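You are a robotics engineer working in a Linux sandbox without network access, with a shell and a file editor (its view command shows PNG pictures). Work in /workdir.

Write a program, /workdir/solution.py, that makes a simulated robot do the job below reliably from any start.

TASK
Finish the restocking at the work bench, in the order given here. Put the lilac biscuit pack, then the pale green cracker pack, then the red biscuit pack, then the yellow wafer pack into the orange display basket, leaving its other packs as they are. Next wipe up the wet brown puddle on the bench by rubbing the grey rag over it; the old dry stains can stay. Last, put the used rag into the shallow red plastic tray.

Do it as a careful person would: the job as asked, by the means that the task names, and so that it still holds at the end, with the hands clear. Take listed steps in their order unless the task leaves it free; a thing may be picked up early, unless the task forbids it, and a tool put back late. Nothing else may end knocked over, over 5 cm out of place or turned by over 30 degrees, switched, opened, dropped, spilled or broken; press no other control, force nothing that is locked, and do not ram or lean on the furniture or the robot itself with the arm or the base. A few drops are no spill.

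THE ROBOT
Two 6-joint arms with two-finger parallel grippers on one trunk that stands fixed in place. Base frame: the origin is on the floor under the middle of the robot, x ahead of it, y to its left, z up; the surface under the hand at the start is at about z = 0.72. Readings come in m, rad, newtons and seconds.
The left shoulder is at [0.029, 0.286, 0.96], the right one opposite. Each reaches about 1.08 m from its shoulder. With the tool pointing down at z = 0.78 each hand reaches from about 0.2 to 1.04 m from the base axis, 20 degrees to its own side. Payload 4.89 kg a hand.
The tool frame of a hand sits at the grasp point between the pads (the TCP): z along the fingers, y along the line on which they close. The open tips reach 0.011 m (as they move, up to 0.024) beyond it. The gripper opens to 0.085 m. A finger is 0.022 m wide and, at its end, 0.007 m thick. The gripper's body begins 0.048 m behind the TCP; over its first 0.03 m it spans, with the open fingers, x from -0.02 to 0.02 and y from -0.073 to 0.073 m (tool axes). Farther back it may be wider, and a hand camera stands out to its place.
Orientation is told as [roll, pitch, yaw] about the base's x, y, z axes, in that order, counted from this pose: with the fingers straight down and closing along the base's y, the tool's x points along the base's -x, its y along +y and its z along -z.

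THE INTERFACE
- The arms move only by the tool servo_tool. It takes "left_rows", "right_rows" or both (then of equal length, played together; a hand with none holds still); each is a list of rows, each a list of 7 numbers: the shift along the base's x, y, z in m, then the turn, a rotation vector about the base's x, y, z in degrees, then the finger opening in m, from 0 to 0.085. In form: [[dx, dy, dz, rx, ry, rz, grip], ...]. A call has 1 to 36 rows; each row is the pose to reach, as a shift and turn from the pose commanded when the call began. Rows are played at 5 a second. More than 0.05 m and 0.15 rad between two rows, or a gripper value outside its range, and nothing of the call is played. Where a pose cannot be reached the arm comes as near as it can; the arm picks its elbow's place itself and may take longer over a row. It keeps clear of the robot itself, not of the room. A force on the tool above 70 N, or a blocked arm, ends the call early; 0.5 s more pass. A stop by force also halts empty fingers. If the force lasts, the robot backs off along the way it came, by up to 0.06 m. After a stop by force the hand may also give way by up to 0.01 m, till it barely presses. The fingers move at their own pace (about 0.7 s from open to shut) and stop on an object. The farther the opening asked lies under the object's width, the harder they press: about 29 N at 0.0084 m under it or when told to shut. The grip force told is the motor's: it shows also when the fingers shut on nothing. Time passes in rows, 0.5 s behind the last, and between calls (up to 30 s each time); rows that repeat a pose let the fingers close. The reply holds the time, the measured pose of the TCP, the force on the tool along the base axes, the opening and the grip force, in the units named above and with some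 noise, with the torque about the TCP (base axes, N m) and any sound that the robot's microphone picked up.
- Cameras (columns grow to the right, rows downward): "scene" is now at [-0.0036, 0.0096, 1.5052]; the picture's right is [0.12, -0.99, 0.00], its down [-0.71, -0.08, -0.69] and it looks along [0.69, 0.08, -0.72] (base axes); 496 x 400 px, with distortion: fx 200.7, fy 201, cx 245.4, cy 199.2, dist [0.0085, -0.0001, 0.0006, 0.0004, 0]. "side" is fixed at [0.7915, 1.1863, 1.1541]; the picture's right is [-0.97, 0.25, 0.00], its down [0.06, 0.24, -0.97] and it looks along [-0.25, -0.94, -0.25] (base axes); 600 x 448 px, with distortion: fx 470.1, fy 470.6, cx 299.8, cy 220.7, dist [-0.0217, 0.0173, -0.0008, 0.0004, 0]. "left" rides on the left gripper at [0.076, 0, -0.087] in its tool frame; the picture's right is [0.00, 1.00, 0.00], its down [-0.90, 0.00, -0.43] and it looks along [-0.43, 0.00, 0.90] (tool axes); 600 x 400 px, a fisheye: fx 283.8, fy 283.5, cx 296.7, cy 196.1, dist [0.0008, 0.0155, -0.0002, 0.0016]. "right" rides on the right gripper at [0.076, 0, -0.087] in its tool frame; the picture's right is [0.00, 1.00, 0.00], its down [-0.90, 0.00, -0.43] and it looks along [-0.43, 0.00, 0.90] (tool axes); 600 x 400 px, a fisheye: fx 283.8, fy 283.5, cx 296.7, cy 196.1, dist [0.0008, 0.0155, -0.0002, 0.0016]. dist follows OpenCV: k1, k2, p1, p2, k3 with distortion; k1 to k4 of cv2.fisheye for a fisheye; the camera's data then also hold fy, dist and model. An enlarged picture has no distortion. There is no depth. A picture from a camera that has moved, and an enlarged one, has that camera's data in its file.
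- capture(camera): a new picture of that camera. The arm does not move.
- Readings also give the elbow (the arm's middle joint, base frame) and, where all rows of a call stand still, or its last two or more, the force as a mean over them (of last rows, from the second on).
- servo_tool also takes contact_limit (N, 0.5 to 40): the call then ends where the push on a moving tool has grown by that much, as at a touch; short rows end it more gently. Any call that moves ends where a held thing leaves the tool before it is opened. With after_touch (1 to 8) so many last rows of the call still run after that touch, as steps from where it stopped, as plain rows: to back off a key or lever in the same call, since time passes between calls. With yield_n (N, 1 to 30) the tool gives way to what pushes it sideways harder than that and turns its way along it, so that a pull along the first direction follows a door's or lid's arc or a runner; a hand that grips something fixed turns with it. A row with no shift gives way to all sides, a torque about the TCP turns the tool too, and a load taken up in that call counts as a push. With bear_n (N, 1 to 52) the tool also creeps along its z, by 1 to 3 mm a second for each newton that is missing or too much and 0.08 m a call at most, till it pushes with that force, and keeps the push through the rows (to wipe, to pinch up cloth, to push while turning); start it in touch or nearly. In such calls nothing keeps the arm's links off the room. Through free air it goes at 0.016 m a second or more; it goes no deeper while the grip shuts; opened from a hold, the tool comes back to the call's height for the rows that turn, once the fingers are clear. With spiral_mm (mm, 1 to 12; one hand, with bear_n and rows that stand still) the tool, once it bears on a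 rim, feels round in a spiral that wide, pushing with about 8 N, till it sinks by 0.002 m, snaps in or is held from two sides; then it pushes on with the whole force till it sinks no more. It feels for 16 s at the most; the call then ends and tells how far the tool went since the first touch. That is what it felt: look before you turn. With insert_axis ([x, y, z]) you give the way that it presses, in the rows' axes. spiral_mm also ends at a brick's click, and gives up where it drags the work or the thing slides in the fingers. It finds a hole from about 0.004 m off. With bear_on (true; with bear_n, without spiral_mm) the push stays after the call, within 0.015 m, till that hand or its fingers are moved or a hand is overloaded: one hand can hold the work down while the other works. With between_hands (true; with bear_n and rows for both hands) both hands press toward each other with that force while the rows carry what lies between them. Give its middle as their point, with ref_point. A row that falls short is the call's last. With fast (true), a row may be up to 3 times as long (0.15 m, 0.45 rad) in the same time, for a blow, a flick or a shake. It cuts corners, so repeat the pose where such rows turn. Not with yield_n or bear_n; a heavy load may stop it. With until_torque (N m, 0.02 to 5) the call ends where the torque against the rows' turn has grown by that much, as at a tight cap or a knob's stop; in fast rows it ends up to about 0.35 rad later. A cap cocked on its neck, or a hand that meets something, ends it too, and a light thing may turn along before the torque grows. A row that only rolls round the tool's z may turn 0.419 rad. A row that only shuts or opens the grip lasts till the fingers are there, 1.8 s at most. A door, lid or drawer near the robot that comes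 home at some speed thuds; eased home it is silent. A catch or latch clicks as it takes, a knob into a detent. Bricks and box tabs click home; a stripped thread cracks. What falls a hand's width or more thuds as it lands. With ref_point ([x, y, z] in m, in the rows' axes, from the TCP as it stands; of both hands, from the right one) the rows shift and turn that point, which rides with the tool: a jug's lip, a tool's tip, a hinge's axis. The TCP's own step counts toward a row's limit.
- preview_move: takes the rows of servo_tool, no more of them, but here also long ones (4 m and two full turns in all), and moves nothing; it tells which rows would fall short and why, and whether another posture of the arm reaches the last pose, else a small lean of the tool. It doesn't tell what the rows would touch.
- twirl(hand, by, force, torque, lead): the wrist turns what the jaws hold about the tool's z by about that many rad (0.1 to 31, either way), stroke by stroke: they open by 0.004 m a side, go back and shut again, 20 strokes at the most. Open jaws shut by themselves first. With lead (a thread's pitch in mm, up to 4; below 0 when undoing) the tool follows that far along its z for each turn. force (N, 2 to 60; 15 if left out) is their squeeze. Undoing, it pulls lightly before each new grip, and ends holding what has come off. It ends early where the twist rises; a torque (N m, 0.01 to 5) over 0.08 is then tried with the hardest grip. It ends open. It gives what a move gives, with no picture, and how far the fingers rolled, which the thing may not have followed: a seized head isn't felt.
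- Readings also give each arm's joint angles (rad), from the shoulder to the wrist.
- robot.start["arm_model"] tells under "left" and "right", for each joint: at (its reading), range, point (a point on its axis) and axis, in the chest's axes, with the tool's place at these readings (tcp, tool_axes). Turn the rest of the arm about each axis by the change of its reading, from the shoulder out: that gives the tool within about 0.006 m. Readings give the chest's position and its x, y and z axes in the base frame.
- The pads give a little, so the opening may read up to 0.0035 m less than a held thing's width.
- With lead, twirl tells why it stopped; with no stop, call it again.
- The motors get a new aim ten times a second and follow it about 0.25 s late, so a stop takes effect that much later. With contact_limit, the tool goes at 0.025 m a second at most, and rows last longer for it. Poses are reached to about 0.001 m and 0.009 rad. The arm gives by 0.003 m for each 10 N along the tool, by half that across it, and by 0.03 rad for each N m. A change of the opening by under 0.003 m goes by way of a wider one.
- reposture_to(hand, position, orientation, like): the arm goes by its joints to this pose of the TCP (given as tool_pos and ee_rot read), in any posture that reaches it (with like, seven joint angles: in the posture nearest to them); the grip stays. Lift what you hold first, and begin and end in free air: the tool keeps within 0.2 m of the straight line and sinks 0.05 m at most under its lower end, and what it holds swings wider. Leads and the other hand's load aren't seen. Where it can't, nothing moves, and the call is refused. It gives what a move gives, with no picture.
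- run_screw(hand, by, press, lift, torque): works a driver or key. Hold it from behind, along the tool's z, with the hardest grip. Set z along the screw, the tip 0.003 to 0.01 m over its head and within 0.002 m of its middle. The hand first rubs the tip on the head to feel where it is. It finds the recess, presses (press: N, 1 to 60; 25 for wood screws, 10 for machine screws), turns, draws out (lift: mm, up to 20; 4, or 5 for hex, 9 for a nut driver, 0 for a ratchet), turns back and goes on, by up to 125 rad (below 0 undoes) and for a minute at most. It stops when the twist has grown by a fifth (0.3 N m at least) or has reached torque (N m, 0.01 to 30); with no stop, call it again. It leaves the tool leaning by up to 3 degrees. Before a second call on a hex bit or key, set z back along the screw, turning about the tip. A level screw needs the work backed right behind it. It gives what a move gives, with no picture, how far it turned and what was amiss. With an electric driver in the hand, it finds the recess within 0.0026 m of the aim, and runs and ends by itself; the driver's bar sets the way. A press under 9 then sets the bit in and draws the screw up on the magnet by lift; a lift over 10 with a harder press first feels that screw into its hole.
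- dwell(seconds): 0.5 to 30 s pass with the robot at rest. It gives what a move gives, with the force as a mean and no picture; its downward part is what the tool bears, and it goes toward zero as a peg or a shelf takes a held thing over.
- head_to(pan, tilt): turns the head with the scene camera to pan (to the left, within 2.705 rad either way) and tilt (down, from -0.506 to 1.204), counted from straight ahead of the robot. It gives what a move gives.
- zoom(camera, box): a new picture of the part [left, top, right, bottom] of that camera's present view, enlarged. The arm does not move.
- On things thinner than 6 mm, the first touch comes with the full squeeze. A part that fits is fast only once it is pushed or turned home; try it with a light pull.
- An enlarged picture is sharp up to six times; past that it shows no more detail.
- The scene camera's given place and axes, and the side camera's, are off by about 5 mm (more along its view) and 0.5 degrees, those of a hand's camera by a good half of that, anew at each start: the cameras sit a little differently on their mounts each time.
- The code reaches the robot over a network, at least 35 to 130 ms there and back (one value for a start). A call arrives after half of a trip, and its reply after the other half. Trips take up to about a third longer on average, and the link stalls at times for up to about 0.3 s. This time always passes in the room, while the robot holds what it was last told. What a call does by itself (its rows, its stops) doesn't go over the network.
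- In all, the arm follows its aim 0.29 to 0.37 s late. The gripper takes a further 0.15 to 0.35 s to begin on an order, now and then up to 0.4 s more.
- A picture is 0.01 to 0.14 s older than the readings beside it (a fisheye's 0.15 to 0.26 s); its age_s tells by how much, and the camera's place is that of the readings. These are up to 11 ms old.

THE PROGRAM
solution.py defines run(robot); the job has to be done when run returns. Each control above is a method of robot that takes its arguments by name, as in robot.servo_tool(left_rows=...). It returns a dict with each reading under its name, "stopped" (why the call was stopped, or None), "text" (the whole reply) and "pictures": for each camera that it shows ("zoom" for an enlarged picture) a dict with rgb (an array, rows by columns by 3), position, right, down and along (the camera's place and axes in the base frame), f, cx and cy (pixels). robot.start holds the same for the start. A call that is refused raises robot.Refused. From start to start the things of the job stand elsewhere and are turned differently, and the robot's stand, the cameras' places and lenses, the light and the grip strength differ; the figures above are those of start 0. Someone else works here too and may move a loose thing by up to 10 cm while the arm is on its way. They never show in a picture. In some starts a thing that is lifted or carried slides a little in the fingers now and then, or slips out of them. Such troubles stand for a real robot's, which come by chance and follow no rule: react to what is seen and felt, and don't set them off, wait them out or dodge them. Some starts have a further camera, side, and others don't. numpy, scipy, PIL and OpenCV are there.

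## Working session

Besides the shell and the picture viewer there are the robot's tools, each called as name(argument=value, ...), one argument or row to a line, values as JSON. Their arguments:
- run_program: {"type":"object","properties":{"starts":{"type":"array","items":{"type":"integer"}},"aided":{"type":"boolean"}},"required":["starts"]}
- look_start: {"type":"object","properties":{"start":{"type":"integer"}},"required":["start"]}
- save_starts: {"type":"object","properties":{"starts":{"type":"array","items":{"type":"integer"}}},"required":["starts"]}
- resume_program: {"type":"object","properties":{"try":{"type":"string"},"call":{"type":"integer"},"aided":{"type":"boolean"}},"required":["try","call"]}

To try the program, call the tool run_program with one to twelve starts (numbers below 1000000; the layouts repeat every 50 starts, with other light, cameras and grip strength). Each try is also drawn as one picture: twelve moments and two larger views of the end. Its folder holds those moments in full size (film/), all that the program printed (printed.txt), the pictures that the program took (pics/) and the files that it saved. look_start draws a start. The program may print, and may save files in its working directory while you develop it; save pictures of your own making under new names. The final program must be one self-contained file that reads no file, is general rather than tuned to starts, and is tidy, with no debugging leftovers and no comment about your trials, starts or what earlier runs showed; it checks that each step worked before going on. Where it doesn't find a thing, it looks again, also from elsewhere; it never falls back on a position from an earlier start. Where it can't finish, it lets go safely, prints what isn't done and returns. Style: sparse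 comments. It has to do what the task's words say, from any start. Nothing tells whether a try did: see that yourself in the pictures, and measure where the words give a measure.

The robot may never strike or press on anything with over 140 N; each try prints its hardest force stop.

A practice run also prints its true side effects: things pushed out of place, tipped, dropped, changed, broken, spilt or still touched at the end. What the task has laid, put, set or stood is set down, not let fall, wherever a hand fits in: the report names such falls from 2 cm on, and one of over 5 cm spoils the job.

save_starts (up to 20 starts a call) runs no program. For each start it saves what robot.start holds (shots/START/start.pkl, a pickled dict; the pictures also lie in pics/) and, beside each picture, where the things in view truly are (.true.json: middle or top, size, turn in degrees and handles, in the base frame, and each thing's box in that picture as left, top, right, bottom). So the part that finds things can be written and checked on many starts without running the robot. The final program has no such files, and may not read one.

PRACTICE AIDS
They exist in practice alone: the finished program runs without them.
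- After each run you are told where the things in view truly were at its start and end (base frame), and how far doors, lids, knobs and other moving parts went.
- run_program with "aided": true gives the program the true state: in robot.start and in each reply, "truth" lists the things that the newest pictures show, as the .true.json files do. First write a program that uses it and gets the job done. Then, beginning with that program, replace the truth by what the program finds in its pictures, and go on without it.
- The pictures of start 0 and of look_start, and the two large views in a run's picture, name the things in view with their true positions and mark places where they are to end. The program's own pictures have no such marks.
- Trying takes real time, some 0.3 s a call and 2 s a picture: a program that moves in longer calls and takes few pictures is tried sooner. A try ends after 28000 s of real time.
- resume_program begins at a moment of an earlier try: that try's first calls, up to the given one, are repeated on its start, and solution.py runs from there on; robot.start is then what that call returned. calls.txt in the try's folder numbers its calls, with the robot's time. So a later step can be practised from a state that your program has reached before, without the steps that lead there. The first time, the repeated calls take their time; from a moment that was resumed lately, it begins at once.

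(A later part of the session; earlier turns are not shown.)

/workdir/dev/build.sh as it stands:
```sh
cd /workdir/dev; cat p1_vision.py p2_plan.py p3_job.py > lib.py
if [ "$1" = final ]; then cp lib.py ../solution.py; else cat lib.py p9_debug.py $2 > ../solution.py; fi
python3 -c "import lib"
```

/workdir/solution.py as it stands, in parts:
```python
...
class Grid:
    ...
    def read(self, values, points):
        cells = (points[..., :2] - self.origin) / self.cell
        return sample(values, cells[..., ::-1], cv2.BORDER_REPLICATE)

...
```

```bash
cd /workdir && sed -n 1,400p dev/p3_job.py
```

```text
# ---------------------------------------------------------------- moving and looking

class Unfinished(Exception):
    """A step of the job could not be done."""


class Blocked(Unfinished):
    """An arm did not get where it was sent."""


class Lost(Exception):
    """What the hand held is no longer in it."""


class Body:
    """Motion to absolute poses, and pictures as views."""

    def __init__(self, robot):
        self.robot = robot
        self.readings = dict(robot.start)
        self.grips = dict.fromkeys(SIDE, OPEN)
        self.least_width = dict.fromkeys(SIDE, 0.0)
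        self.mounts = {hand: [] for hand in SIDE}
        self.whites = {}
        self.bench = None

    def tcp(self, hand):
        return np.array(self.readings[hand + "_tool_pos"])

    def rpy(self, hand):
        return np.array(self.readings[hand + "_ee_rot"])

    def width(self, hand):
        return self.readings[hand + "_gripper_width"]

    def play(self, hand, shifts, **options):
        """One servo call; tells whether it ran to its end."""
        rows = [[*map(float, shift), self.grips[hand]] for shift in shifts]
        self.readings.update(self.robot.servo_tool(**{hand + "_rows": rows}, **options))
        if self.width(hand) < self.least_width[hand] != 0:
            raise Lost
        return not self.readings["stopped"]

    def grip(self, hand, opening):
        self.grips[hand], self.least_width[hand] = float(opening), 0.0
        self.play(hand, np.zeros((2, 6)))
        return self.width(hand)

    def hold(self, hand, least_width):
        """From now on, fingers that close to less than this have lost their load."""
        self.least_width[hand] = least_width

    def shifts(self, hand, points, rpys):
        turns = Rotation.from_euler("xyz", rpys) * Rotation.from_euler("xyz", self.rpy(hand)).inv()
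        return np.hstack([points - self.tcp(hand), turns.as_rotvec(degrees=True)])

    def reaches(self, hand, point, rpy):
        row = [*map(float, self.shifts(hand, point, rpy)), self.grips[hand]]
        return "fall short" not in self.robot.preview_move(**{hand + "_rows": [row]})["text"]

    def path(self, hand, stops, pace):
        """Poses, a row apart, that ease the wrist through stops and turn it the way its last joint allows."""
        points = np.array([self.tcp(hand), *(point for point, _ in stops)], float)
        rpys = np.array([self.rpy(hand), *(rpy for _, rpy in stops)], float)
        arm = posture(hand, points, tool_axes(rpys))
        rpys[:, 2] = arm.heading + arm.roll + wrap(rpys[:, 2] - arm.heading - arm.roll)
        corners = np.hstack([arm.wrist, rpys])

        def tcps(states):
            return states[:, :3] + HAND_LENGTH * tool_axes(states[:, 3:])[..., 2]

        states = [corners[0]] * 2
        for a, b in zip(corners, corners[1:]):
            length = 20 * np.linalg.norm(np.diff(tcps(np.linspace(a, b, 21)), axis=0), axis=1).max()
            steps = max(length / pace, np.abs(b - a)[3:].sum() / 0.135, 1)
            states.extend(np.linspace(a, b, int(np.ceil(steps)) + 1)[1:])
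        states = np.array(states + [corners[-1]] * 3)
        states = (states[:-2] + states[1:-1] + states[2:]) / 3
        return tcps(states), states[:, 3:]

    def move(self, hand, stops, pace):
        """Tells whether the last of the stops was reached."""
        points, rpys = self.path(hand, stops, pace)
        while len(points):
            count = np.cumprod(np.abs(rpys[:36] - rpys[0]).sum(1) < 2.8).sum()
            played = self.play(hand, self.shifts(hand, points[:count], rpys[:count]))
            left = self.shifts(hand, points[count - 1], rpys[count - 1])
            if not played or np.linalg.norm(left[:3]) > 0.009 or np.linalg.norm(left[3:]) > 3:
                return False
            # The next call starts with the pose just reached, which keeps its first row short.
            points, rpys = (part[count - (count < len(part)):] for part in (points, rpys))
        return True

    def follow(self, hand, route, pace=0.04):
        """Follow the stops that route() gives, asking for them anew if the arm is held up."""
        for _ in range(3):
            if self.move(hand, route(), pace):
                return
            self.play(hand, np.zeros((3, 6)))
            pace = min(pace, 0.02)
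        raise Blocked(f"the {hand} arm did not reach {np.round(route()[-1][0], 2)}")

    def go(self, hand, point, rpy=None, pace=0.04):
        stops = [(point, self.rpy(hand) if rpy is None else rpy)]
        self.follow(hand, lambda: stops, pace)

    def above(self, hand, z):
        return within_reach(hand, at_height(self.tcp(hand), z), self.rpy(hand))

    def rise(self, hand, z, pace=0.04):
        if self.tcp(hand)[2] < z - 0.01:
            self.go(hand, self.above(hand, z), pace=pace)

    def travel(self, hand, point, rpy):
        """Go to a pose by way of a height that clears everything on the bench."""
        def route():
            shift, stops = self.shifts(hand, point, rpy), []
            near = 0.04 if min(point[2], self.tcp(hand)[2]) > CARRY_Z else 0.01
            if np.linalg.norm(shift[:2]) > near or np.linalg.norm(shift[3:]) > 5:
                if self.tcp(hand)[2] < TRAVEL_Z - 0.02:
                    stops.append((self.above(hand, TRAVEL_Z), self.rpy(hand)))
                if point[2] < TRAVEL_Z - 0.03:
                    stops.append((within_reach(hand, at_height(point, TRAVEL_Z), rpy), rpy))
            return stops + [(point, rpy)]

        if (np.abs(self.shifts(hand, point, rpy)) > [0.005] * 3 + [1.5] * 3).any():
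            self.follow(hand, route)

    def feel(self, hand, point, force):
        """Creep toward a point; tells whether something was touched on the way."""
        way = point - self.tcp(hand)
        steps = int(np.clip(np.linalg.norm(way) / 0.004, 2, 36))
        shifts = np.linspace(0, 1, steps + 1)[1:, None] * np.append(way, [0, 0, 0])
        touched = not self.play(hand, shifts, contact_limit=force)
        if "leant on" in self.readings["text"] or "arm was blocked" in self.readings["text"]:
            raise Blocked(f"the {hand} arm met something")
        return touched

    def view(self, camera, picture):
        view = View(dict(picture), robot_spheres(self.readings), self.whites.get(camera), self.bench)
        self.whites.setdefault(camera, view.white)
        if camera in SIDE:
            axes, mounts = tool_axes(self.rpy(camera)), self.mounts[camera]
            if self.width(camera) > OPEN - 0.002 and len(mounts) < 7:
                offset, fit = mount_error(view, self.tcp(camera), axes, self.width(camera))
                if fit > 0.55:
                    mounts.append(offset)
            if mounts:
                view.picture["position"] = picture["position"] + axes @ np.median(mounts, 0)
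        return view

    def look(self, camera):
        return self.view(camera, self.robot.capture(camera=camera)["pictures"][camera])

    def look_from_head(self, point, radius):
        """An enlarged picture of the surroundings of a point."""
        x, y, z = point - np.asarray(self.robot.start["pictures"]["scene"]["position"])
        tilt = min(np.arctan2(-z, np.hypot(x, y)), 1.15)
        reply = self.robot.head_to(pan=float(np.arctan2(y, x)), tilt=float(tilt))
        self.readings.update(reply)
        picture = self.robot.capture(camera="scene")["pictures"]["scene"]
        size = np.array(picture["rgb"].shape[1::-1])
        half = size * np.clip(picture["f"] * radius / np.linalg.norm([x, y, z]) / size[1], 0.09, 0.45)
        middle = project(picture, point).clip(half, size - half)
        box = [int(v) for v in (*(middle - half), *(middle + half))]
        return self.view("scene", self.robot.zoom(camera="scene", box=box)["pictures"]["zoom"])


def other(hand):
    return "right" if hand == "left" else "left"


def nearer_hand(point):
    return "left" if point[1] > 0 else "right"


def within_reach(hand, point, rpy):
    """The point, shifted to or from the shoulder until the hand can be there."""
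    point, axes = np.array(point, float), tool_axes(rpy)
    for _ in range(100):
        stretch = posture(hand, point, axes).stretch
        if 0.2 < stretch < STRETCH_RANGE[1]:
            break
        point[:2] += np.sign(0.5 - stretch) * 0.005 * unit((point - shoulder(hand))[:2])
    return point


# ---------------------------------------------------------------- the job

TRAVEL_Z = RIM_Z + 0.08
SURVEY_Z = BENCH_Z + 0.35
SURVEY_SPOTS = ((0.45, 0.25), (0.45, -0.3), (0.75, 0.35), (0.75, -0.35), (0.6, -0.01), (0.6, -0.6))
HOVER = 0.055
RUB_FORCE = 8
SLIDE_FORCE = 3


class Job:
    def __init__(self, robot):
        self.body, self.scene = Body(robot), Scene()
        self.tray = self.rag_place = self.puddle = None
        self.basket_fit = 0.0
        self.taken_from = {}
        self.todo = [f"put the {kind.name} into the basket" for kind in PACKS]
        self.todo += ["wipe up the puddle", "put the rag into the tray"]

    def run(self):
        self.survey()
        for kind in PACKS:
            self.restock(kind)
            self.todo.pop(0)
        for step in (self.wipe, self.stow_rag):
            step()
            self.todo.pop(0)

    def park(self, hand):
        self.body.travel(hand, np.array([0.47, 0.56 * SIDE[hand], SURVEY_Z]), [0, 0, 0])

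    def travel(self, hand, point, rpy):
        self.park(other(hand))
        self.body.travel(hand, point, rpy)

    def look_at(self, hand, point, z=SURVEY_Z):
        rpy = [0, 0.15, 0.5 * easy_yaw(hand, point, 0)]
        self.travel(hand, within_reach(hand, at_height(point, z), rpy), rpy)
        return self.body.look(hand)

    def more_views(self, near=None):
        """Views from one place after another, for finding something; both hands must be empty."""
        if near is not None:
            yield self.look_at(nearer_hand(near), near, TRAVEL_Z + 0.04)
        for hand in SIDE:
            self.park(hand)
        yield self.body.look_from_head(np.array([0.58, 0.0, BENCH_Z]), 0.6)
        for spot in SURVEY_SPOTS:
            yield self.look_at(nearer_hand(spot), spot)

    def search(self, name, finder, near=None):
        for view in self.more_views(near):
            found = finder(view)
            if found is not None:
                return found
        raise Unfinished(f"the {name} was not found")

    def on_bench(self, view, kind, least, near=None):
        scene = self.scene

        def accept(fit):
            moved = 0.1 if near is None else np.linalg.norm((fit.pose - near)[:2])
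            on_tray = self.tray is not None and outline_distance(TRAY, self.tray, fit.pose) < 0.01
            elsewhere = moved > 0.16 or scene.in_basket(fit.pose) or on_tray and kind.colour in TRAY.colour \
                or WORKSPACE.read(scene.clutter, fit.pose[None])[0] < -0.01
            return not elsewhere and (moved < 0.01 or stands_out(view, kind, fit))

        return find_on_bench(view, kind, least, accept, near)

    def see_tray(self, view, least=0.4):
        found = find_on_bench(view, TRAY, least)
        if found is not None:
            self.tray = found.pose
        return found

    # -- first look

    def survey(self):
        body, scene = self.body, self.scene
        pictures = body.robot.start["pictures"]
        views = [body.view(camera, pictures[camera]) for camera in (*SIDE, "scene") if camera in pictures]
        for hand in SIDE:
            self.park(hand)
        views[2:] = [body.look("right"), body.look_from_head(np.array([0.68, 0.0, BENCH_Z]), 0.55)]
        self.map_bench(views)
        scene.basket = find_basket(views)
        if scene.basket is None:
            scene.basket = self.search("basket", lambda view: find_basket([view, views[-1]]))
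        self.map_basket()

        def first(finder):
            return next((found for found in map(finder, views) if found is not None), None)

        first(self.see_rag)
        first(lambda view: self.see_tray(view, 0.6))
        packs = {kind: first(lambda view: self.on_bench(view, kind, 0.75)) for kind in PACKS}
        scene.packs = {kind: found for kind, found in packs.items() if found is not None}
        self.puddle = first(find_puddle)
        bare = np.any([view.bare for view in views], 0)
        basket = (np.abs(to_local(scene.basket, WORKSPACE.xy)) < [0.25, 0.21]).all(-1)
        clutter = np.any([find_clutter(view) for view in views], 0) & ~bare & ~basket
        scene.clutter = WORKSPACE.distance(WORKSPACE.opened(clutter, 0.02))

    def map_bench(self, views):
        bench = find_bench(views)
        if bench is None:
            bench = self.search("bench", lambda view: find_bench([*views, view]))
        self.body.bench = bench
        for view in views:
            view.whole_bench = bench

    def basket_views(self, hands, nearest_first=False):
        """Views into the basket from above, each of which has corrected its pose."""
        body = self.body
        for hand in hands:
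            above = at_height(self.scene.basket, RIM_Z + 0.16)
            heading = posture(hand, above, tool_axes([0, 0, 0])).heading
            # The picture's wider side runs along the basket.
            rolls = wrap(self.scene.basket[2] - heading + np.pi * np.array([0.5, -0.5, 0])).clip(-2.8, 2.8)
            if nearest_first:
                now = posture(hand, body.tcp(hand), tool_axes(body.rpy(hand))).roll
                rolls = sorted(rolls[:2], key=lambda roll: abs(roll - now))
            for roll in rolls:
                lean, back = (0.2, 0.0) if abs(roll) > 0.9 else (-0.2, 0.11)
                rpy = [0, lean, heading + roll]
                spot = at_height(to_world(at_height(above, rpy[2]), [-back, 0]), above[2])
                self.travel(hand, within_reach(hand, spot, rpy), rpy)
                view = body.look(hand)
                if self.track_basket(view):
                    yield view

    def map_basket(self):
        """Fit the basket from above and see where its own packs stand."""
        scene = self.scene
        stock, known = np.ones(BASKET_FLOOR.shape, bool), np.zeros(BASKET_FLOOR.shape, bool)
        middle = (np.abs(BASKET_FLOOR.xy) < [0.15, 0.11]).all(-1)
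        hand = nearer_hand(scene.basket)
        for view in self.basket_views((hand, other(hand))):
            found, seen = find_stock(view, scene.basket)
            stock, known = stock & found, known | seen
            if known[middle].mean() > 0.97:
                break
        if known[middle].mean() < 0.7:
            raise Unfinished("the inside of the basket could not be seen")
        scene.stock = BASKET_FLOOR.distance(stock) - 0.003

    def track_basket(self, view):
        scene = self.scene
        pose, fit = refine_basket(view, scene.basket)
        if fit < 0.7:
            rough = find_basket([view])
            starts = [scene.basket + np.pi * UP] + ([] if rough is None else [rough])
            better = max((refine_basket(view, start) for start in starts), key=lambda found: found[1])
            pose, fit = better if better[1] > fit + 0.1 else (pose, fit)
        # A poor view overrules a better one only if the former pose is plainly wrong in it.
        if fit > max(0.55, min(self.basket_fit - 0.15, rim_fit(view, scene.basket) + 0.3)):
            scene.basket, self.basket_fit = pose, fit
        return fit > 0.55

    # -- packs

    def restock(self, kind):
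        body, scene, dead_ends = self.body, self.scene, 0
        for _ in range(16):
            if kind not in scene.packs:
                scene.packs[kind] = self.locate(kind)
            plan = max((scene.plan(hand, kind) for hand in SIDE), key=lambda p: p.score)
            room = max(room[0] for room, _ in scene.pick_options(plan.hand, kind, plan.grip))
            try:
                if room < 0.003 and self.slide_pack(kind):
                    scene.forget_obstructions()
                elif min(room, plan.clearance) > -0.003:
                    grip = self.pick(kind, plan)
                    if grip is not None and self.lay(kind, plan, grip):
                        return
                elif dead_ends < 2:
                    dead_ends += 1
                    scene.forget_obstructions()
                    del scene.packs[kind]
                else:
                    break
            except Lost:
                body.grip(plan.hand, kind.width)
            except Blocked:
                hand = min(SIDE, key=lambda side: body.tcp(side)[2])
                scene.refused.append((hand, tool_axes(body.rpy(hand))))
                scene.blocked.append(plan.spot)
            for hand in SIDE:
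                self.put_back(hand)
        found = scene.packs.pop(kind, None) or self.locate(kind)
        if not scene.in_basket(found.pose):
            raise Unfinished(f"the {kind.name} could not be brought into the basket")
        print(f"The {kind.name} fell into the basket and could not be taken up again to be set down.")
        scene.note_laid(kind, found)

    def locate(self, kind):
        """Find a pack anew, on the bench or in the basket."""
        scene = self.scene
        into_basket = self.basket_views((nearer_hand(scene.basket),))
        for count, view in enumerate(self.more_views()):
            found = self.on_bench(view, kind, 0.45)
            if found is not None and found.contrast < 0.75:
                closer = self.look_at(nearer_hand(found.pose), found.pose, TRAVEL_Z)
                found = self.on_bench(closer, kind, 0.68 if count < 3 else 0.5, found.pose)
            if found is None and count % 2 == 0:
                view = next(into_basket, None)
                found = view and find_in_basket(view, kind, scene.basket)
            if found is not None:
                return found
        raise Unfinished(f"the {kind.name} was not found")
```

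```bash
cd /workdir && sed -n 400,720p dev/p3_job.py
```

```text
    def pick(self, kind, plan):
        """Take up a pack; gives the grip as it came out, or None to plan again."""
        body, scene, hand, grip = self.body, self.scene, plan.hand, plan.grip
        roll = posture(hand, plan.place, tool_axes(plan.rpy)).roll

        def ease(option):
            room, pose = option
            tcp, rpy = self.grasp(kind, grip, pose[2])
            return room[0] - 0.001 * abs(posture(hand, tcp, tool_axes(rpy)).roll - roll)

        yaw = max(scene.pick_options(hand, kind, grip), key=ease)[1][2]
        aim, aim_rpy = self.grasp(kind, grip, yaw)
        opening = body.grips[hand] = scene.opening(kind)
        self.travel(hand, aim + HOVER * UP, aim_rpy)
        if not self.sight(hand, kind):
            return None
        tcp, rpy = self.grasp(kind, grip, yaw)
        room, _ = min(scene.pick_options(hand, kind, grip), key=lambda option: abs(wrap(option[1][2] - yaw)))
        if np.linalg.norm(tcp - aim) > 0.02 or abs(wrap(rpy[2] - aim_rpy[2])) > 0.15 or room[0] < -0.003:
            return None
        if not body.reaches(hand, tcp, rpy):
            raise Blocked(f"the {kind.name} is out of reach")
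        body.go(hand, tcp + 0.02 * UP, rpy)
        touched = body.feel(hand, tcp, 4)
        if not self.sight(hand, kind):
            return None
        off = to_local([*self.grasp(kind, grip, yaw)[0][:2], rpy[2]], body.tcp(hand))
        if (np.abs(off) > [0.012, 0.008]).any():
            return None
        if touched:
            # The tips swing down as they close.
            swing = tip_reach(kind.width) - tip_reach(opening)
            body.go(hand, body.tcp(hand) + swing * UP)
        if abs(body.grip(hand, 0) - kind.width) > 0.006:
            body.grip(hand, opening)
            if touched:
                scene.note_obstruction(kind, hand, rpy)
            return None
        body.hold(hand, kind.width - 0.012)
        self.taken_from[hand] = body.tcp(hand), body.rpy(hand)
        del scene.packs[kind]
        scene.forget_obstructions()
        return Grip(grip.lean, grip.shift + off[0])

    def grasp(self, kind, grip, yaw):
        """TCP and orientation for gripping a pack where it was last seen, from the end nearest a yaw."""
        (x, y, seen_yaw), base = self.scene.packs[kind][:2]
        tcp, rotation = lying_pose(kind, grip, np.array([x, y, yaw + wrap(seen_yaw - yaw, np.pi)]), base)
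        return tcp, rotation.as_euler("xyz")

    def sight(self, hand, kind):
        """Update a pack's pose from the hand's camera; tells whether it is still about there."""
        scene, view = self.scene, self.body.look(hand)
        last = scene.packs.pop(kind).pose
        if scene.in_basket(last):
            found = find_in_basket(view, kind, scene.basket)
        else:
            found = self.on_bench(view, kind, 0.45, last)
        if found is not None:
            scene.packs[kind] = found
        return found is not None

    def slide_pack(self, kind):
        """Draw a hemmed-in pack into the open with the finger tips; tells whether that could be tried."""
        body, scene = self.body, self.scene
        hand, tcp, rpy, way, room, _ = max((scene.plan_slide(hand, kind, body.bench) for hand in SIDE),
                                           key=lambda slide: slide.score)
        if room < 0 or np.linalg.norm(way) < 0.004:
            return False
        before = scene.packs[kind].pose
        body.grips[hand] = 0.0
        self.travel(hand, tcp + way / 2 + HOVER * UP, rpy)
        if self.sight(hand, kind) and np.linalg.norm((scene.packs[kind].pose - before)[:2]) < 0.012:
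            tcp = tcp + at_height(scene.packs[kind].pose - before, 0)
            if any(body.feel(hand, tcp + rise * UP, 3) for rise in (0.02, -0.02)):
                steps = np.clip(np.arange(-2, 18) / 16, 0, 1)
                shift = np.pad((tcp + way - body.tcp(hand))[:2], (0, 4))
                body.play(hand, np.outer(steps, shift), bear_n=SLIDE_FORCE)
            body.follow(hand, lambda: [(tcp + way + rise * UP, rpy) for rise in (0.03, 0.1)], pace=0.02)
            self.sight(hand, kind)
        return True

    def lay(self, kind, plan, grip):
        """Carry a held pack to the basket and set it down; tells whether it then lies there."""
        body, scene, hand = self.body, self.scene, plan.hand
        for attempt in range(6):
            self.travel(hand, plan.entry, plan.rpy)
            view = body.look(hand)
            seen = grip_in_hand(view, kind, grip, body.tcp(hand), body.rpy(hand))
            grip = seen or grip
            if attempt < 3 and (basket_has_moved(view, scene.basket) and self.basket_shift(hand) > 0.006
                                or abs(grip.shift - plan.grip.shift) > 0.008):
                plan = scene.plan(hand, kind, grip)
                continue
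            if plan.clearance < 0:
                break
            self.travel(hand, plan.entry, plan.rpy)
            if seen and not scene.blocked:
                body.go(hand, plan.place + 0.025 * unit(plan.entry - plan.place), pace=0.03)
            excess = self.lower(hand, plan)
            if excess < min(0.016 + 0.008 * len(scene.blocked), 0.035):
                body.grip(hand, kind.width + RELEASE_GAP)
                scene.laid[kind] = plan.spot, plan.top + max(excess, 0)
                scene.blocked.clear()
                body.go(hand, plan.entry, pace=0.025)
                return self.check_laid(hand, kind)
            scene.blocked.append(plan.spot)
            body.go(hand, plan.entry, pace=0.025)
            if len(scene.blocked) == 1:
                self.basket_shift(hand)
            plan = scene.plan(hand, kind, grip)
        return False

    def lower(self, hand, plan):
        """Go down into the basket until the pack rests; tells how much higher than planned that is."""
        body = self.body

        def excess():
            return body.tcp(hand)[2] - plan.place[2]

        try:
            for force in (2.5, 3.5, 3.5):
                before = excess()
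                touched = body.feel(hand, plan.place - 0.012 * UP, force)
                if not touched or not 0.006 < excess() < before - 0.002:
                    break
        except Blocked:
            return np.inf
        except Lost:
            if excess() > 0.01:
                raise
        return excess()

    def basket_shift(self, hand):
        """Look at the basket again, and tell how far it was from where it was thought to be."""
        before = self.scene.basket
        next(self.basket_views((hand,), nearest_first=True), None)
        return np.linalg.norm((self.scene.basket - before) * [1, 1, 0.1])

    def check_laid(self, hand, kind):
        """A pack counts as laid if it shows in the basket, or at least nowhere on the bench."""
        scene, view = self.scene, self.body.look(hand)
        spot, top = scene.laid[kind]
        pose = at_height(to_world(scene.basket, spot[:2]), spot[2] + scene.basket[2])
        if shows_at(view, kind, pose, top):
            return True
        found = find_in_basket(view, kind, scene.basket)
        if found is not None:
            scene.note_laid(kind, found)
            return True
        found = self.on_bench(next(self.more_views()), kind, 0.6)
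        if found is not None:
            scene.packs[kind] = found
            del scene.laid[kind]
        return found is None

    # -- rag

    def see_rag(self, view):
        self.see_tray(view, 0.55)
        rag = find_rag(view, self.tray, self.rag_place)
        if rag is not None:
            self.rag_place = rag.folds
        return rag

    def take_rag(self, hand):
        body = self.body
        for attempt in range(6):
            rag = self.search("rag", self.see_rag, self.rag_place)
            pinch, rpy = self.scene.plan_pinch(hand, rag, self.tray, attempt)
            body.grips[hand] = OPEN
            self.travel(hand, at_height(pinch, BENCH_Z + 0.14), rpy)
            again = find_rag(body.look(hand), self.tray, rag.folds) or rag
            if np.linalg.norm(again.folds - rag.folds) > 0.035 + 0.015 * attempt:
                continue
            body.go(hand, at_height(pinch, BENCH_Z + 0.07))
            body.feel(hand, pinch, 6)
            if bared_share(body.look(hand), again.points) > 0.12 + 0.1 * attempt:
                continue
            body.grips[hand] = 0.0
            body.play(hand, np.outer([0, 0, 0.3, 0.6, 1, 1, 1], [0, 0, 0.005, 0, 0, 0]))
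            if body.width(hand) > (0.005 if attempt < 3 else 0.0025):
                body.hold(hand, 0.0012)
                self.taken_from[hand] = body.tcp(hand), body.rpy(hand)
                return
            body.grip(hand, OPEN)
        raise Unfinished("the rag could not be picked up")

    def with_rag(self, hand, action):
        """Do something with the rag in hand, picking it up again whenever it is lost."""
        for _ in range(5):
            try:
                if not self.body.least_width[hand]:
                    self.take_rag(hand)
                return action()
            except Lost:
                self.rag_place = self.body.tcp(hand)
                self.body.grip(hand, OPEN)
        raise Unfinished("the rag keeps slipping out of the hand")

    def wipe(self):
        body, hand = self.body, "left"
        near = None if self.puddle is None else self.puddle.mean(0)
        wet = self.puddle = self.search("puddle", find_puddle, near)
        patch = Grid(wet.mean(0), np.ptp(wet, axis=0) / 2 + 0.09, 0.0015)
        puddle = patch.grown(patch.marked(wet), 0.002)
        from_puddle = patch.distance(puddle)
        middle = at_height(wet.mean(0), BENCH_Z)
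        self.park(hand)
        tint, _ = brown_tint(body.look_from_head(middle, 0.17), patch)
        stains = patch.grown(patch.large((tint > 0.018) & (from_puddle > 0.025), 3e-5), 0.015)
        watched = (from_puddle < 0.06) & ~stains

        for _ in range(4):
            self.with_rag(hand, lambda: self.rub(hand, wet))
            tint, seen = brown_tint(body.look_from_head(middle, 0.17), patch)
            film = patch.large((tint > 0.022) & seen & watched, 3e-5) | puddle & ~seen
            if not film.any():
                return
            wet = patch.xy[film]
        if patch.area(film) > 0.05 * patch.area(puddle):
            raise Unfinished("a wet film still shows where the puddle was")

    def rub(self, hand, wet):
        """Rub to and fro over wet points, keeping off the tray, then lift the rag out of the view."""
        body = self.body
        body.rise(hand, TRAVEL_Z)
        middle = wet.mean(0)
        self.see_tray(body.look_from_head(at_height(middle if self.tray is None else self.tray, BENCH_Z), 0.3))
        away = np.array([0.0, -SIDE[hand]])
        if self.tray is not None:
            away = tray_push(self.tray, middle[None])[1][0]
        frame = np.array([*middle, np.arctan2(away[1], away[0]) - np.pi / 2])
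        local = to_local(frame, wet)
        low, high = local.min(0) - [0.025, 0.008], local.max(0) + [0.025, 0.008]
        lanes = np.linspace(high[1], low[1], int((high[1] - low[1]) / 0.018) + 2)
        lanes = np.append(lanes, (lanes[:0:-1] + lanes[-2::-1]) / 2)
        stroke = np.linspace(low[0], high[0], int((high[0] - low[0]) / 0.02) + 2)
        path = to_world(frame, [(x, y) for i, y in enumerate([*lanes, high[1]]) for x in stroke[::(-1) ** i]])
        if self.tray is not None:
            gap, outward = tray_push(self.tray, path)
            path += np.clip(0.04 - gap, 0, 0.04)[:, None] * outward

        self.travel(hand, at_height(path[0], TRAVEL_Z), [0, 0, easy_yaw(hand, middle, frame[2])])
        body.go(hand, at_height(path[0], BENCH_Z + 0.065), pace=0.025)
        body.feel(hand, at_height(path[0], BENCH_Z + 0.02), 5)
        for part in np.array_split(path, len(path) // 34 + 1):
            shifts = np.pad(part - body.tcp(hand)[:2], ((1, 1), (0, 4)))
            shifts[-1] = shifts[-2]
            if not body.play(hand, shifts, bear_n=RUB_FORCE):
                break
        body.rise(hand, TRAVEL_Z, pace=0.03)
        body.go(hand, at_height(self.puddle.mean(0) + [0.08, 0.25 * SIDE[hand]], TRAVEL_Z))

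    def stow_rag(self):
        body, hand = self.body, "left"
        for _ in range(4):
            self.with_rag(hand, lambda: self.lay_rag(hand))
            rag = self.see_rag(body.look(hand)) or self.search("rag", self.see_rag, self.tray)
            inside = (outline_distance(TRAY, self.tray, rag.points) < 0).mean()
            if inside > 0.93:
                return
        if inside < 0.75:
            raise Unfinished("the rag hangs out of the tray")

    def tray_views(self, hand):
        """Views in which to look for the tray while one hand holds the rag."""
        body = self.body
        yield body.look(hand)
        yield body.look_from_head(at_height(body.tcp(hand), BENCH_Z), 0.35)
        yield from self.more_views()

    def lay_rag(self, hand):
        body = self.body
        body.rise(hand, TRAVEL_Z)
        for _ in range(4):
            aim = self.tray
            if aim is not None:
                self.travel(hand, at_height(aim, TRAVEL_Z), [0, 0, easy_yaw(hand, aim, aim[2] + np.pi / 2)])
            if not any(self.see_tray(view) for view in self.tray_views(hand)):
                raise Unfinished("the tray was not found")
            if aim is not None and np.linalg.norm((self.tray - aim)[:2]) < 0.03:
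                break
        body.go(hand, at_height(self.tray, BENCH_Z + 0.19), upright(hand, self.tray, self.tray[2]))
        body.go(hand, at_height(self.tray, BENCH_Z + 0.075), pace=0.015)
        body.feel(hand, at_height(self.tray, BENCH_Z + 0.033), 3)
        self.rag_place = body.tcp(hand)
        body.grip(hand, min(OPEN, body.width(hand) + 0.04))
        body.rise(hand, BENCH_Z + 0.13, pace=0.015)
        body.grips[hand] = OPEN
        body.rise(hand, TRAVEL_Z + 0.03)

    # -- giving up

    def put_back(self, hand):
        """Set what a hand still holds down where it was taken from."""
        body = self.body
        if body.least_width[hand]:
            tcp, rpy = self.taken_from[hand]
            with suppress(Lost):
                self.travel(hand, tcp + 0.05 * UP, rpy)
                body.feel(hand, tcp, 4)
            body.grip(hand, min(OPEN, max(body.width(hand) + 0.01, 0.05)))
        body.rise(hand, TRAVEL_Z - 0.02, pace=0.025)

    def let_go(self):
        for step in (self.put_back, self.park):
            for hand in SIDE:
                with suppress(Unfinished, Lost, self.body.robot.Refused):
                    step(hand)


def run(robot):
    job = Job(robot)
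    try:
        job.run()
    except (Unfinished, robot.Refused) as problem:
        print(f"Stopped: {problem}. Not done: {'; '.join(job.todo)}.")
    finally:
        job.let_go()
```

```bash
cd /workdir && sh dev/build.sh final && wc -l solution.py && (python3 -m pyflakes solution.py 2>&1 | head) ; awk 'length>120{print FILENAME": "FNR": "length}' solution.py; python3 - <<'E'
import ast,re,collections
src=open('/workdir/solution.py').read()
t=ast.parse(src)
names=set()
for n in ast.walk(t):
    if isinstance(n,(ast.FunctionDef,ast.ClassDef)): names.add(n.name)
    if isinstance(n,ast.Name) and isinstance(n.ctx,ast.Store): names.add(n.id)
    if isinstance(n,ast.Attribute) and isinstance(n.ctx,ast.Store): names.add(n.attr)
    if isinstance(n,ast.arg): names.add(n.arg)
    if isinstance(n,ast.alias): names.add(n.asname or n.name)
for n in sorted(names):
    if len(re.findall(r'\b'+re.escape(n)+r'\b',src))<2: print('unused',n)
# locals stored but not loaded per function
for f in ast.walk(t):
    if isinstance(f,ast.FunctionDef):
        st={n.id for n in ast.walk(f) if isinstance(n,ast.Name) and isinstance(n.ctx,ast.Store)}|{a.arg for a in f.args.args}
        ld={n.id for n in ast.walk(f) if isinstance(n,ast.Name) and isinstance(n.ctx,ast.Load)}
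        u=st-ld-{'_','self'}
        if u: print(f.name,u)
E
grep -n -E "open\(|pickle|truth|debug|print\(|imwrite|\.save" solution.py; grep -n -i -E "#.*(trial|start [0-9]|run [0-9]|earlier)" solution.py
```

```text
1663 solution.py
python3.13: No module named pyflakes
1325:        print(f"The {kind.name} fell into the basket and could not be taken up again to be set down.")
1661:        print(f"Stopped: {problem}. Not done: {'; '.join(job.todo)}.")
```

run_program(
  starts=[200,203,206,209,212,216,221,224,229,233,236,238],
)

```text
start 200: the program ran to its end; ended at 260 s after 107 calls; force stops 0; side effects: none; picture: runs/034_start200/film.png
truly, at the start (base frame, m): tea biscuit pack middle [0.72, -0.229, 0.725], turned 115.0 degrees; cracker pack middle [0.362, -0.273, 0.725], turned -16.0 degrees; cream biscuit pack middle [0.515, -0.06, 0.727], turned -120.0 degrees; wafer pack middle [0.568, -0.36, 0.725], turned 23.0 degrees; dust rag middle [0.726, 0.387, 0.733], its own corners [[0.728, 0.364, 0.723], [0.596, 0.393, 0.723], [0.79, 0.52, 0.724], [0.815, 0.287, 0.725]], 62% lying open; red tray top [0.436, 0.462, 0.724], turned 37.0 degrees
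truly, at the end (base frame, m): tea biscuit pack middle [0.961, 0.043, 0.731], turned 107.0 degrees; cracker pack middle [0.956, 0.044, 0.742], turned 108.0 degrees; cream biscuit pack middle [0.957, 0.043, 0.754], turned -162.0 degrees; wafer pack middle [1.052, 0.129, 0.73], turned -6.0 degrees; dust rag middle [0.442, 0.474, 0.745], its own corners [[0.457, 0.437, 0.728], [0.393, 0.485, 0.726], [0.441, 0.459, 0.727], [0.527, 0.452, 0.73]], 28% lying open; red tray top [0.436, 0.462, 0.724], turned 37.0 degrees; plastic tray middle [0.436, 0.462, 0.734], turned 37.0 degrees; sponge middle [0.42, -0.72, 0.736]; crisp bag middle [0.725, -0.59, 0.745], turned 94.0 degrees; cake bar middle [0.65, -0.75, 0.733], turned 96.0 degrees; cardboard tray middle [0.726, -0.665, 0.759], turned 90.0 degrees

start 203: the program ran to its end; ended at 320 s after 135 calls; force stops 0; side effects: none; picture: runs/034_start203/film.png
truly, at the start (base frame, m): tea biscuit pack middle [0.654, -0.05, 0.725], turned 177.0 degrees; cracker pack middle [0.49, -0.339, 0.725], turned 61.0 degrees; cream biscuit pack middle [0.429, -0.533, 0.727], turned 44.0 degrees; wafer pack middle [0.693, -0.171, 0.725], turned 131.0 degrees; dust rag middle [0.676, 0.287, 0.733], its own corners [[0.678, 0.264, 0.723], [0.546, 0.293, 0.723], [0.74, 0.42, 0.724], [0.765, 0.187, 0.725]], 62% lying open; red tray top [0.387, 0.376, 0.724], turned 7.0 degrees
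truly, at the end (base frame, m): tea biscuit pack middle [0.921, -0.059, 0.731], turned 93.0 degrees; cracker pack middle [0.912, -0.058, 0.742], turned 93.0 degrees; cream biscuit pack middle [0.991, 0.029, 0.732], turned 173.0 degrees; wafer pack middle [0.918, -0.057, 0.752], turned 163.0 degrees; dust rag middle [0.389, 0.386, 0.745], its own corners [[0.384, 0.331, 0.728], [0.333, 0.4, 0.727], [0.406, 0.38, 0.727], [0.477, 0.339, 0.727]], 29% lying open; red tray top [0.387, 0.376, 0.724], turned 7.0 degrees; plastic tray middle [0.387, 0.376, 0.734], turned 7.0 degrees; crisp bag middle [0.675, -0.69, 0.745], turned 94.0 degrees; sponge middle [0.37, -0.82, 0.736]; cardboard tray middle [0.676, -0.765, 0.759], turned 90.0 degrees

start 206: the program ran to its end; ended at 291 s after 126 calls; force stops 0; side effects: none; picture: runs/034_start206/film.png
truly, at the start (base frame, m): tea biscuit pack middle [0.573, 0.002, 0.725], turned -154.0 degrees; orange display basket top [1.01, 0.018, 0.726], turned 90.0 degrees; cracker pack middle [0.546, -0.279, 0.725], turned -108.0 degrees; cream biscuit pack middle [0.348, -0.381, 0.727], turned -156.0 degrees; wafer pack middle [0.796, -0.349, 0.725], turned 165.0 degrees; dust rag middle [0.726, 0.387, 0.733], its own corners [[0.728, 0.364, 0.723], [0.596, 0.393, 0.723], [0.79, 0.52, 0.724], [0.815, 0.287, 0.725]], 62% lying open; red tray top [0.413, 0.506, 0.724], turned 11.0 degrees
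truly, at the end (base frame, m): tea biscuit pack middle [0.963, 0.045, 0.731], turned -69.0 degrees; orange display basket top [1.01, 0.018, 0.726], turned 90.0 degrees; cracker pack middle [0.962, 0.043, 0.742], turned -69.0 degrees; cream biscuit pack middle [0.963, 0.043, 0.754], turned 18.0 degrees; wafer pack middle [0.962, 0.043, 0.765], turned 35.0 degrees; dust rag middle [0.421, 0.513, 0.741], its own corners [[0.423, 0.486, 0.74], [0.358, 0.527, 0.727], [0.417, 0.506, 0.727], [0.532, 0.454, 0.73]], 38% lying open; red tray top [0.413, 0.506, 0.724], turned 11.0 degrees; plastic tray middle [0.413, 0.506, 0.734], turned 11.0 degrees; sponge middle [0.42, -0.72, 0.736]; crisp bag middle [0.725, -0.59, 0.745], turned 94.0 degrees; cake bar middle [0.65, -0.75, 0.733], turned 96.0 degrees; cardboard tray middle [0.726, -0.665, 0.759], turned 90.0 degrees

start 209: the program ran to its end; ended at 264 s after 109 calls; force stops 0; side effects: none; picture: runs/034_start209/film.png
truly, at the start (base frame, m): tea biscuit pack middle [0.666, 0.026, 0.725], turned 121.0 degrees; orange display basket top [1.01, -0.082, 0.726], turned 90.0 degrees; cracker pack middle [0.5, -0.348, 0.725], turned -115.0 degrees; cream biscuit pack middle [0.375, -0.279, 0.727], turned -94.0 degrees; wafer pack middle [0.658, -0.167, 0.725], turned 75.0 degrees; dust rag middle [0.726, 0.287, 0.733], its own corners [[0.728, 0.264, 0.723], [0.596, 0.293, 0.723], [0.79, 0.42, 0.724], [0.815, 0.187, 0.725]], 62% lying open; red tray top [0.495, 0.353, 0.724], turned 88.0 degrees
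truly, at the end (base frame, m): tea biscuit pack middle [0.96, -0.053, 0.731], turned 84.0 degrees; cracker pack middle [0.961, -0.053, 0.742], turned -127.0 degrees; cream biscuit pack middle [0.96, -0.052, 0.754], turned -150.0 degrees; wafer pack middle [0.961, -0.053, 0.765], turned -180.0 degrees; dust rag middle [0.491, 0.363, 0.745], its own corners [[0.501, 0.376, 0.744], [0.476, 0.3, 0.727], [0.506, 0.374, 0.727], [0.551, 0.415, 0.728]], 22% lying open; red tray top [0.495, 0.353, 0.724], turned 88.0 degrees; plastic tray middle [0.495, 0.353, 0.734], turned 88.0 degrees; sponge middle [0.42, -0.82, 0.736]; crisp bag middle [0.725, -0.69, 0.745], turned 94.0 degrees

start 212: the program ran to its end; ended at 268 s after 109 calls; force stops 0; side effects: none; picture: runs/034_start212/film.png
truly, at the start (base frame, m): tea biscuit pack middle [0.577, -0.032, 0.725], turned -140.0 degrees; orange display basket top [0.96, -0.082, 0.726], turned 90.0 degrees; cracker pack middle [0.394, -0.137, 0.725], turned -138.0 degrees; cream biscuit pack middle [0.492, -0.49, 0.727], turned 99.0 degrees; wafer pack middle [0.565, -0.29, 0.725], turned 135.0 degrees; dust rag middle [0.676, 0.287, 0.733], its own corners [[0.678, 0.264, 0.723], [0.546, 0.292, 0.723], [0.74, 0.419, 0.724], [0.765, 0.186, 0.725]], 62% lying open; red tray top [0.345, 0.392, 0.724], turned -111.0 degrees
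truly, at the end (base frame, m): tea biscuit pack middle [0.952, -0.045, 0.731], turned -33.0 degrees; cracker pack middle [0.949, -0.044, 0.742], turned -121.0 degrees; cream biscuit pack middle [0.951, -0.043, 0.754], turned -146.0 degrees; wafer pack middle [0.951, -0.042, 0.765], turned 32.0 degrees; dust rag middle [0.334, 0.397, 0.75], its own corners [[0.352, 0.402, 0.737], [0.298, 0.368, 0.727], [0.341, 0.375, 0.727], [0.413, 0.425, 0.729]], 23% lying open; red tray top [0.345, 0.392, 0.724], turned -111.0 degrees; plastic tray middle [0.345, 0.392, 0.734], turned -111.0 degrees; crisp bag middle [0.675, -0.69, 0.745], turned 94.0 degrees; sponge middle [0.37, -0.82, 0.736]; cardboard tray middle [0.676, -0.765, 0.759], turned 90.0 degrees

start 216: the program ran to its end; ended at 267 s after 109 calls; force stops 0; side effects: none; picture: runs/034_start216/film.png
truly, at the start (base frame, m): tea biscuit pack middle [0.645, -0.1, 0.725], turned 123.0 degrees; orange display basket top [0.91, -0.082, 0.726], turned 90.0 degrees; cracker pack middle [0.455, -0.425, 0.725], turned 178.0 degrees; cream biscuit pack middle [0.308, -0.084, 0.727], turned 75.0 degrees; wafer pack middle [0.583, -0.329, 0.725], turned -164.0 degrees; dust rag middle [0.626, 0.287, 0.733], its own corners [[0.628, 0.264, 0.723], [0.496, 0.293, 0.723], [0.69, 0.42, 0.724], [0.715, 0.187, 0.725]], 62% lying open; red tray top [0.342, 0.409, 0.724], turned -88.0 degrees; cake bar middle [0.789, 0.051, 0.752], turned 90.0 degrees; cake bar middle [0.809, 0.052, 0.752], turned 90.0 degrees
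truly, at the end (base frame, m): tea biscuit pack middle [0.965, -0.031, 0.731], turned -131.0 degrees; cracker pack middle [0.867, -0.063, 0.731], turned -89.0 degrees; cream biscuit pack middle [0.961, -0.034, 0.743], turned 16.0 degrees; wafer pack middle [0.946, 0.048, 0.73], turned -167.0 degrees; dust rag middle [0.333, 0.418, 0.743], its own corners [[0.362, 0.422, 0.73], [0.321, 0.36, 0.726], [0.34, 0.422, 0.727], [0.387, 0.488, 0.73]], 29% lying open; red tray top [0.342, 0.409, 0.724], turned -88.0 degrees; crisp bag middle [0.625, -0.69, 0.745], turned 94.0 degrees; plastic tray middle [0.342, 0.409, 0.734], turned -88.0 degrees; cardboard tray middle [0.626, -0.765, 0.759], turned 90.0 degrees; sponge middle [0.32, -0.82, 0.736]

start 221: the program ran to its end; ended at 253 s after 107 calls; force stops 0; side effects: none; picture: runs/034_start221/film.png
truly, at the start (base frame, m): tea biscuit pack middle [0.639, -0.026, 0.725], turned 128.0 degrees; orange display basket top [1.01, -0.032, 0.726], turned 90.0 degrees; cracker pack middle [0.354, -0.345, 0.725], turned 170.0 degrees; cream biscuit pack middle [0.358, -0.195, 0.727], turned -47.0 degrees; wafer pack middle [0.71, -0.302, 0.725], turned -123.0 degrees; dust rag middle [0.726, 0.337, 0.733], its own corners [[0.728, 0.314, 0.723], [0.596, 0.342, 0.723], [0.79, 0.469, 0.724], [0.815, 0.236, 0.725]], 62% lying open; red tray top [0.474, 0.293, 0.724], turned 94.0 degrees
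truly, at the end (base frame, m): tea biscuit pack middle [0.969, -0.011, 0.731], turned 81.0 degrees; cracker pack middle [0.96, -0.007, 0.742], turned 50.0 degrees; cream biscuit pack middle [0.961, -0.004, 0.754], turned -146.0 degrees; wafer pack middle [0.96, -0.005, 0.765], turned -148.0 degrees; dust rag middle [0.48, 0.277, 0.746], its own corners [[0.482, 0.267, 0.74], [0.483, 0.342, 0.727], [0.484, 0.283, 0.727], [0.419, 0.232, 0.728]], 24% lying open; red tray top [0.474, 0.293, 0.724], turned 94.0 degrees; sponge middle [0.42, -0.77, 0.736]; crisp bag middle [0.725, -0.64, 0.745], turned 94.0 degrees; plastic tray middle [0.474, 0.293, 0.734], turned 94.0 degrees; cardboard tray middle [0.726, -0.715, 0.759], turned 90.0 degrees

start 224: the program ran to its end; ended at 315 s after 128 calls; force stops 0; side effects: none; picture: runs/034_start224/film.png
truly, at the start (base frame, m): tea biscuit pack middle [0.581, -0.005, 0.725], turned -178.0 degrees; cracker pack middle [0.35, -0.236, 0.725], turned 72.0 degrees; cream biscuit pack middle [0.451, -0.378, 0.727], turned -87.0 degrees; wafer pack middle [0.713, -0.108, 0.725], turned 151.0 degrees; dust rag middle [0.726, 0.387, 0.733], its own corners [[0.728, 0.364, 0.723], [0.596, 0.392, 0.723], [0.79, 0.519, 0.724], [0.815, 0.286, 0.725]], 62% lying open; red tray top [0.432, 0.479, 0.724], turned -91.0 degrees
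truly, at the end (base frame, m): tea biscuit pack middle [0.963, 0.046, 0.731], turned -78.0 degrees; cracker pack middle [0.96, 0.045, 0.742], turned 111.0 degrees; cream biscuit pack middle [0.96, 0.041, 0.754], turned 7.0 degrees; wafer pack middle [0.96, 0.042, 0.765], turned -145.0 degrees; dust rag middle [0.433, 0.487, 0.745], its own corners [[0.459, 0.482, 0.727], [0.396, 0.457, 0.726], [0.417, 0.493, 0.728], [0.506, 0.517, 0.732]], 26% lying open; red tray top [0.432, 0.479, 0.724], turned -91.0 degrees; plastic tray middle [0.432, 0.479, 0.734], turned -91.0 degrees; sponge middle [0.42, -0.72, 0.736]; crisp bag middle [0.725, -0.59, 0.745], turned 94.0 degrees; cake bar middle [0.65, -0.75, 0.733], turned 96.0 degrees; cardboard tray middle [0.726, -0.665, 0.759], turned 90.0 degrees

start 229: the program ran to its end; ended at 270 s after 111 calls; force stops 0; side effects: none; picture: runs/034_start229/film.png
truly, at the start (base frame, m): tea biscuit pack middle [0.666, -0.254, 0.725], turned -84.0 degrees; orange display basket top [0.931, 0.011, 0.726], turned -179.0 degrees; cracker pack middle [0.512, -0.441, 0.725], turned 147.0 degrees; cream biscuit pack middle [0.48, -0.202, 0.727], turned 101.0 degrees; wafer pack middle [0.77, -0.358, 0.725], turned -167.0 degrees; dust rag middle [0.726, 0.337, 0.733], its own corners [[0.728, 0.314, 0.723], [0.596, 0.342, 0.723], [0.79, 0.469, 0.724], [0.815, 0.236, 0.725]], 62% lying open; red tray top [0.453, 0.409, 0.724], turned 94.0 degrees; crisp bag middle [0.725, -0.64, 0.745], turned 94.0 degrees
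truly, at the end (base frame, m): tea biscuit pack middle [0.908, 0.059, 0.731], turned 2.0 degrees; orange display basket top [0.931, 0.011, 0.726], turned -179.0 degrees; cracker pack middle [0.916, -0.034, 0.731], turned -177.0 degrees; cream biscuit pack middle [0.813, 0.055, 0.732], turned 115.0 degrees; wafer pack middle [0.814, 0.045, 0.743], turned -117.0 degrees; dust rag middle [0.451, 0.42, 0.744], its own corners [[0.47, 0.425, 0.73], [0.426, 0.368, 0.727], [0.432, 0.411, 0.727], [0.522, 0.468, 0.731]], 28% lying open; red tray top [0.453, 0.409, 0.724], turned 93.0 degrees; plastic tray middle [0.453, 0.409, 0.734], turned 93.0 degrees; sponge middle [0.42, -0.77, 0.736]; crisp bag middle [0.725, -0.64, 0.745], turned 94.0 degrees; cardboard tray middle [0.726, -0.715, 0.759], turned 90.0 degrees

start 233: the program ran to its end; ended at 278 s after 117 calls; force stops 0; side effects: none; picture: runs/034_start233/film.png
truly, at the start (base frame, m): tea biscuit pack middle [0.593, -0.073, 0.725], turned -163.0 degrees; orange display basket top [0.91, -0.032, 0.726], turned 90.0 degrees; cracker pack middle [0.379, -0.406, 0.725], turned 137.0 degrees; cream biscuit pack middle [0.312, -0.273, 0.727], turned 29.0 degrees; wafer pack middle [0.63, -0.367, 0.725], turned -91.0 degrees; dust rag middle [0.626, 0.337, 0.733], its own corners [[0.628, 0.314, 0.723], [0.496, 0.343, 0.723], [0.69, 0.47, 0.724], [0.715, 0.237, 0.725]], 62% lying open; red tray top [0.33, 0.317, 0.724], turned 68.0 degrees; cake bar middle [0.789, 0.101, 0.752], turned 90.0 degrees; cake bar middle [0.809, 0.102, 0.752], turned 90.0 degrees; cake bar middle [0.828, 0.101, 0.752], turned 90.0 degrees; cake bar middle [0.848, 0.104, 0.752], turned 90.0 degrees
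truly, at the end (base frame, m): tea biscuit pack middle [0.956, 0.066, 0.731], turned 151.0 degrees; cracker pack middle [0.883, -0.006, 0.731], turned 91.0 degrees; cream biscuit pack middle [0.888, -0.002, 0.743], turned 171.0 degrees; wafer pack middle [0.891, -0.004, 0.754], turned -3.0 degrees; dust rag middle [0.335, 0.327, 0.746], its own corners [[0.364, 0.32, 0.728], [0.287, 0.263, 0.73], [0.336, 0.324, 0.727], [0.433, 0.377, 0.73]], 30% lying open; red tray top [0.33, 0.317, 0.724], turned 68.0 degrees; crisp bag middle [0.625, -0.64, 0.745], turned 94.0 degrees; cardboard tray middle [0.626, -0.715, 0.759], turned 90.0 degrees; cake bar middle [0.55, -0.8, 0.733], turned 96.0 degrees; sponge middle [0.32, -0.77, 0.736]; plastic tray middle [0.33, 0.317, 0.734], turned 68.0 degrees

start 236: the program ran to its end; ended at 261 s after 108 calls; force stops 0; side effects: none; picture: runs/034_start236/film.png
truly, at the start (base frame, m): tea biscuit pack middle [0.638, -0.092, 0.725], turned -166.0 degrees; orange display basket top [0.96, -0.032, 0.726], turned 90.0 degrees; cracker pack middle [0.39, -0.086, 0.725], turned -133.0 degrees; cream biscuit pack middle [0.39, -0.44, 0.727], turned -172.0 degrees; wafer pack middle [0.614, -0.291, 0.725], turned -119.0 degrees; dust rag middle [0.676, 0.337, 0.733], its own corners [[0.678, 0.314, 0.723], [0.546, 0.343, 0.723], [0.74, 0.47, 0.724], [0.765, 0.237, 0.725]], 62% lying open; red tray top [0.341, 0.319, 0.724], turned 104.0 degrees
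truly, at the end (base frame, m): tea biscuit pack middle [0.93, 0.004, 0.731], turned -61.0 degrees; cracker pack middle [0.919, 0.003, 0.742], turned -63.0 degrees; cream biscuit pack middle [0.922, 0.004, 0.754], turned 32.0 degrees; wafer pack middle [1.01, 0.072, 0.73], turned -47.0 degrees; dust rag middle [0.351, 0.316, 0.747], its own corners [[0.349, 0.302, 0.739], [0.337, 0.379, 0.729], [0.333, 0.309, 0.726], [0.306, 0.248, 0.727]], 24% lying open; red tray top [0.341, 0.319, 0.724], turned 104.0 degrees; crisp bag middle [0.675, -0.64, 0.745], turned 94.0 degrees; sponge middle [0.37, -0.77, 0.736]; cardboard tray middle [0.676, -0.715, 0.759], turned 90.0 degrees; cake bar middle [0.6, -0.8, 0.733], turned 96.0 degrees; plastic tray middle [0.341, 0.319, 0.734], turned 104.0 degrees

start 238: the program ran to its end; ended at 308 s after 120 calls; force stops 0; side effects: none; picture: runs/034_start238/film.png
truly, at the start (base frame, m): tea biscuit pack middle [0.756, -0.142, 0.725], turned -105.0 degrees; orange display basket top [1.01, -0.032, 0.726], turned 90.0 degrees; cracker pack middle [0.367, -0.265, 0.725], turned 158.0 degrees; cream biscuit pack middle [0.56, -0.467, 0.727], turned -72.0 degrees; wafer pack middle [0.724, -0.266, 0.725], turned -29.0 degrees; dust rag middle [0.726, 0.337, 0.733], its own corners [[0.728, 0.314, 0.723], [0.596, 0.342, 0.723], [0.79, 0.469, 0.724], [0.815, 0.236, 0.725]], 62% lying open; red tray top [0.414, 0.358, 0.724], turned 133.0 degrees; crisp bag middle [0.725, -0.64, 0.745], turned 94.0 degrees; cardboard tray middle [0.726, -0.715, 0.759], turned 90.0 degrees
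truly, at the end (base frame, m): tea biscuit pack middle [0.966, -0.006, 0.731], turned -99.0 degrees; cracker pack middle [0.966, -0.001, 0.742], turned 49.0 degrees; cream biscuit pack middle [0.961, 0.005, 0.754], turned 39.0 degrees; wafer pack middle [0.965, -0.001, 0.765], turned -148.0 degrees; dust rag middle [0.43, 0.351, 0.746], its own corners [[0.436, 0.335, 0.729], [0.372, 0.391, 0.727], [0.431, 0.349, 0.727], [0.428, 0.267, 0.731]], 27% lying open; red tray top [0.414, 0.358, 0.724], turned 133.0 degrees; sponge middle [0.42, -0.77, 0.736]; plastic tray middle [0.414, 0.358, 0.734], turned 133.0 degrees; crisp bag middle [0.725, -0.64, 0.745], turned 94.0 degrees; cardboard tray middle [0.726, -0.715, 0.759], turned 90.0 degrees
```

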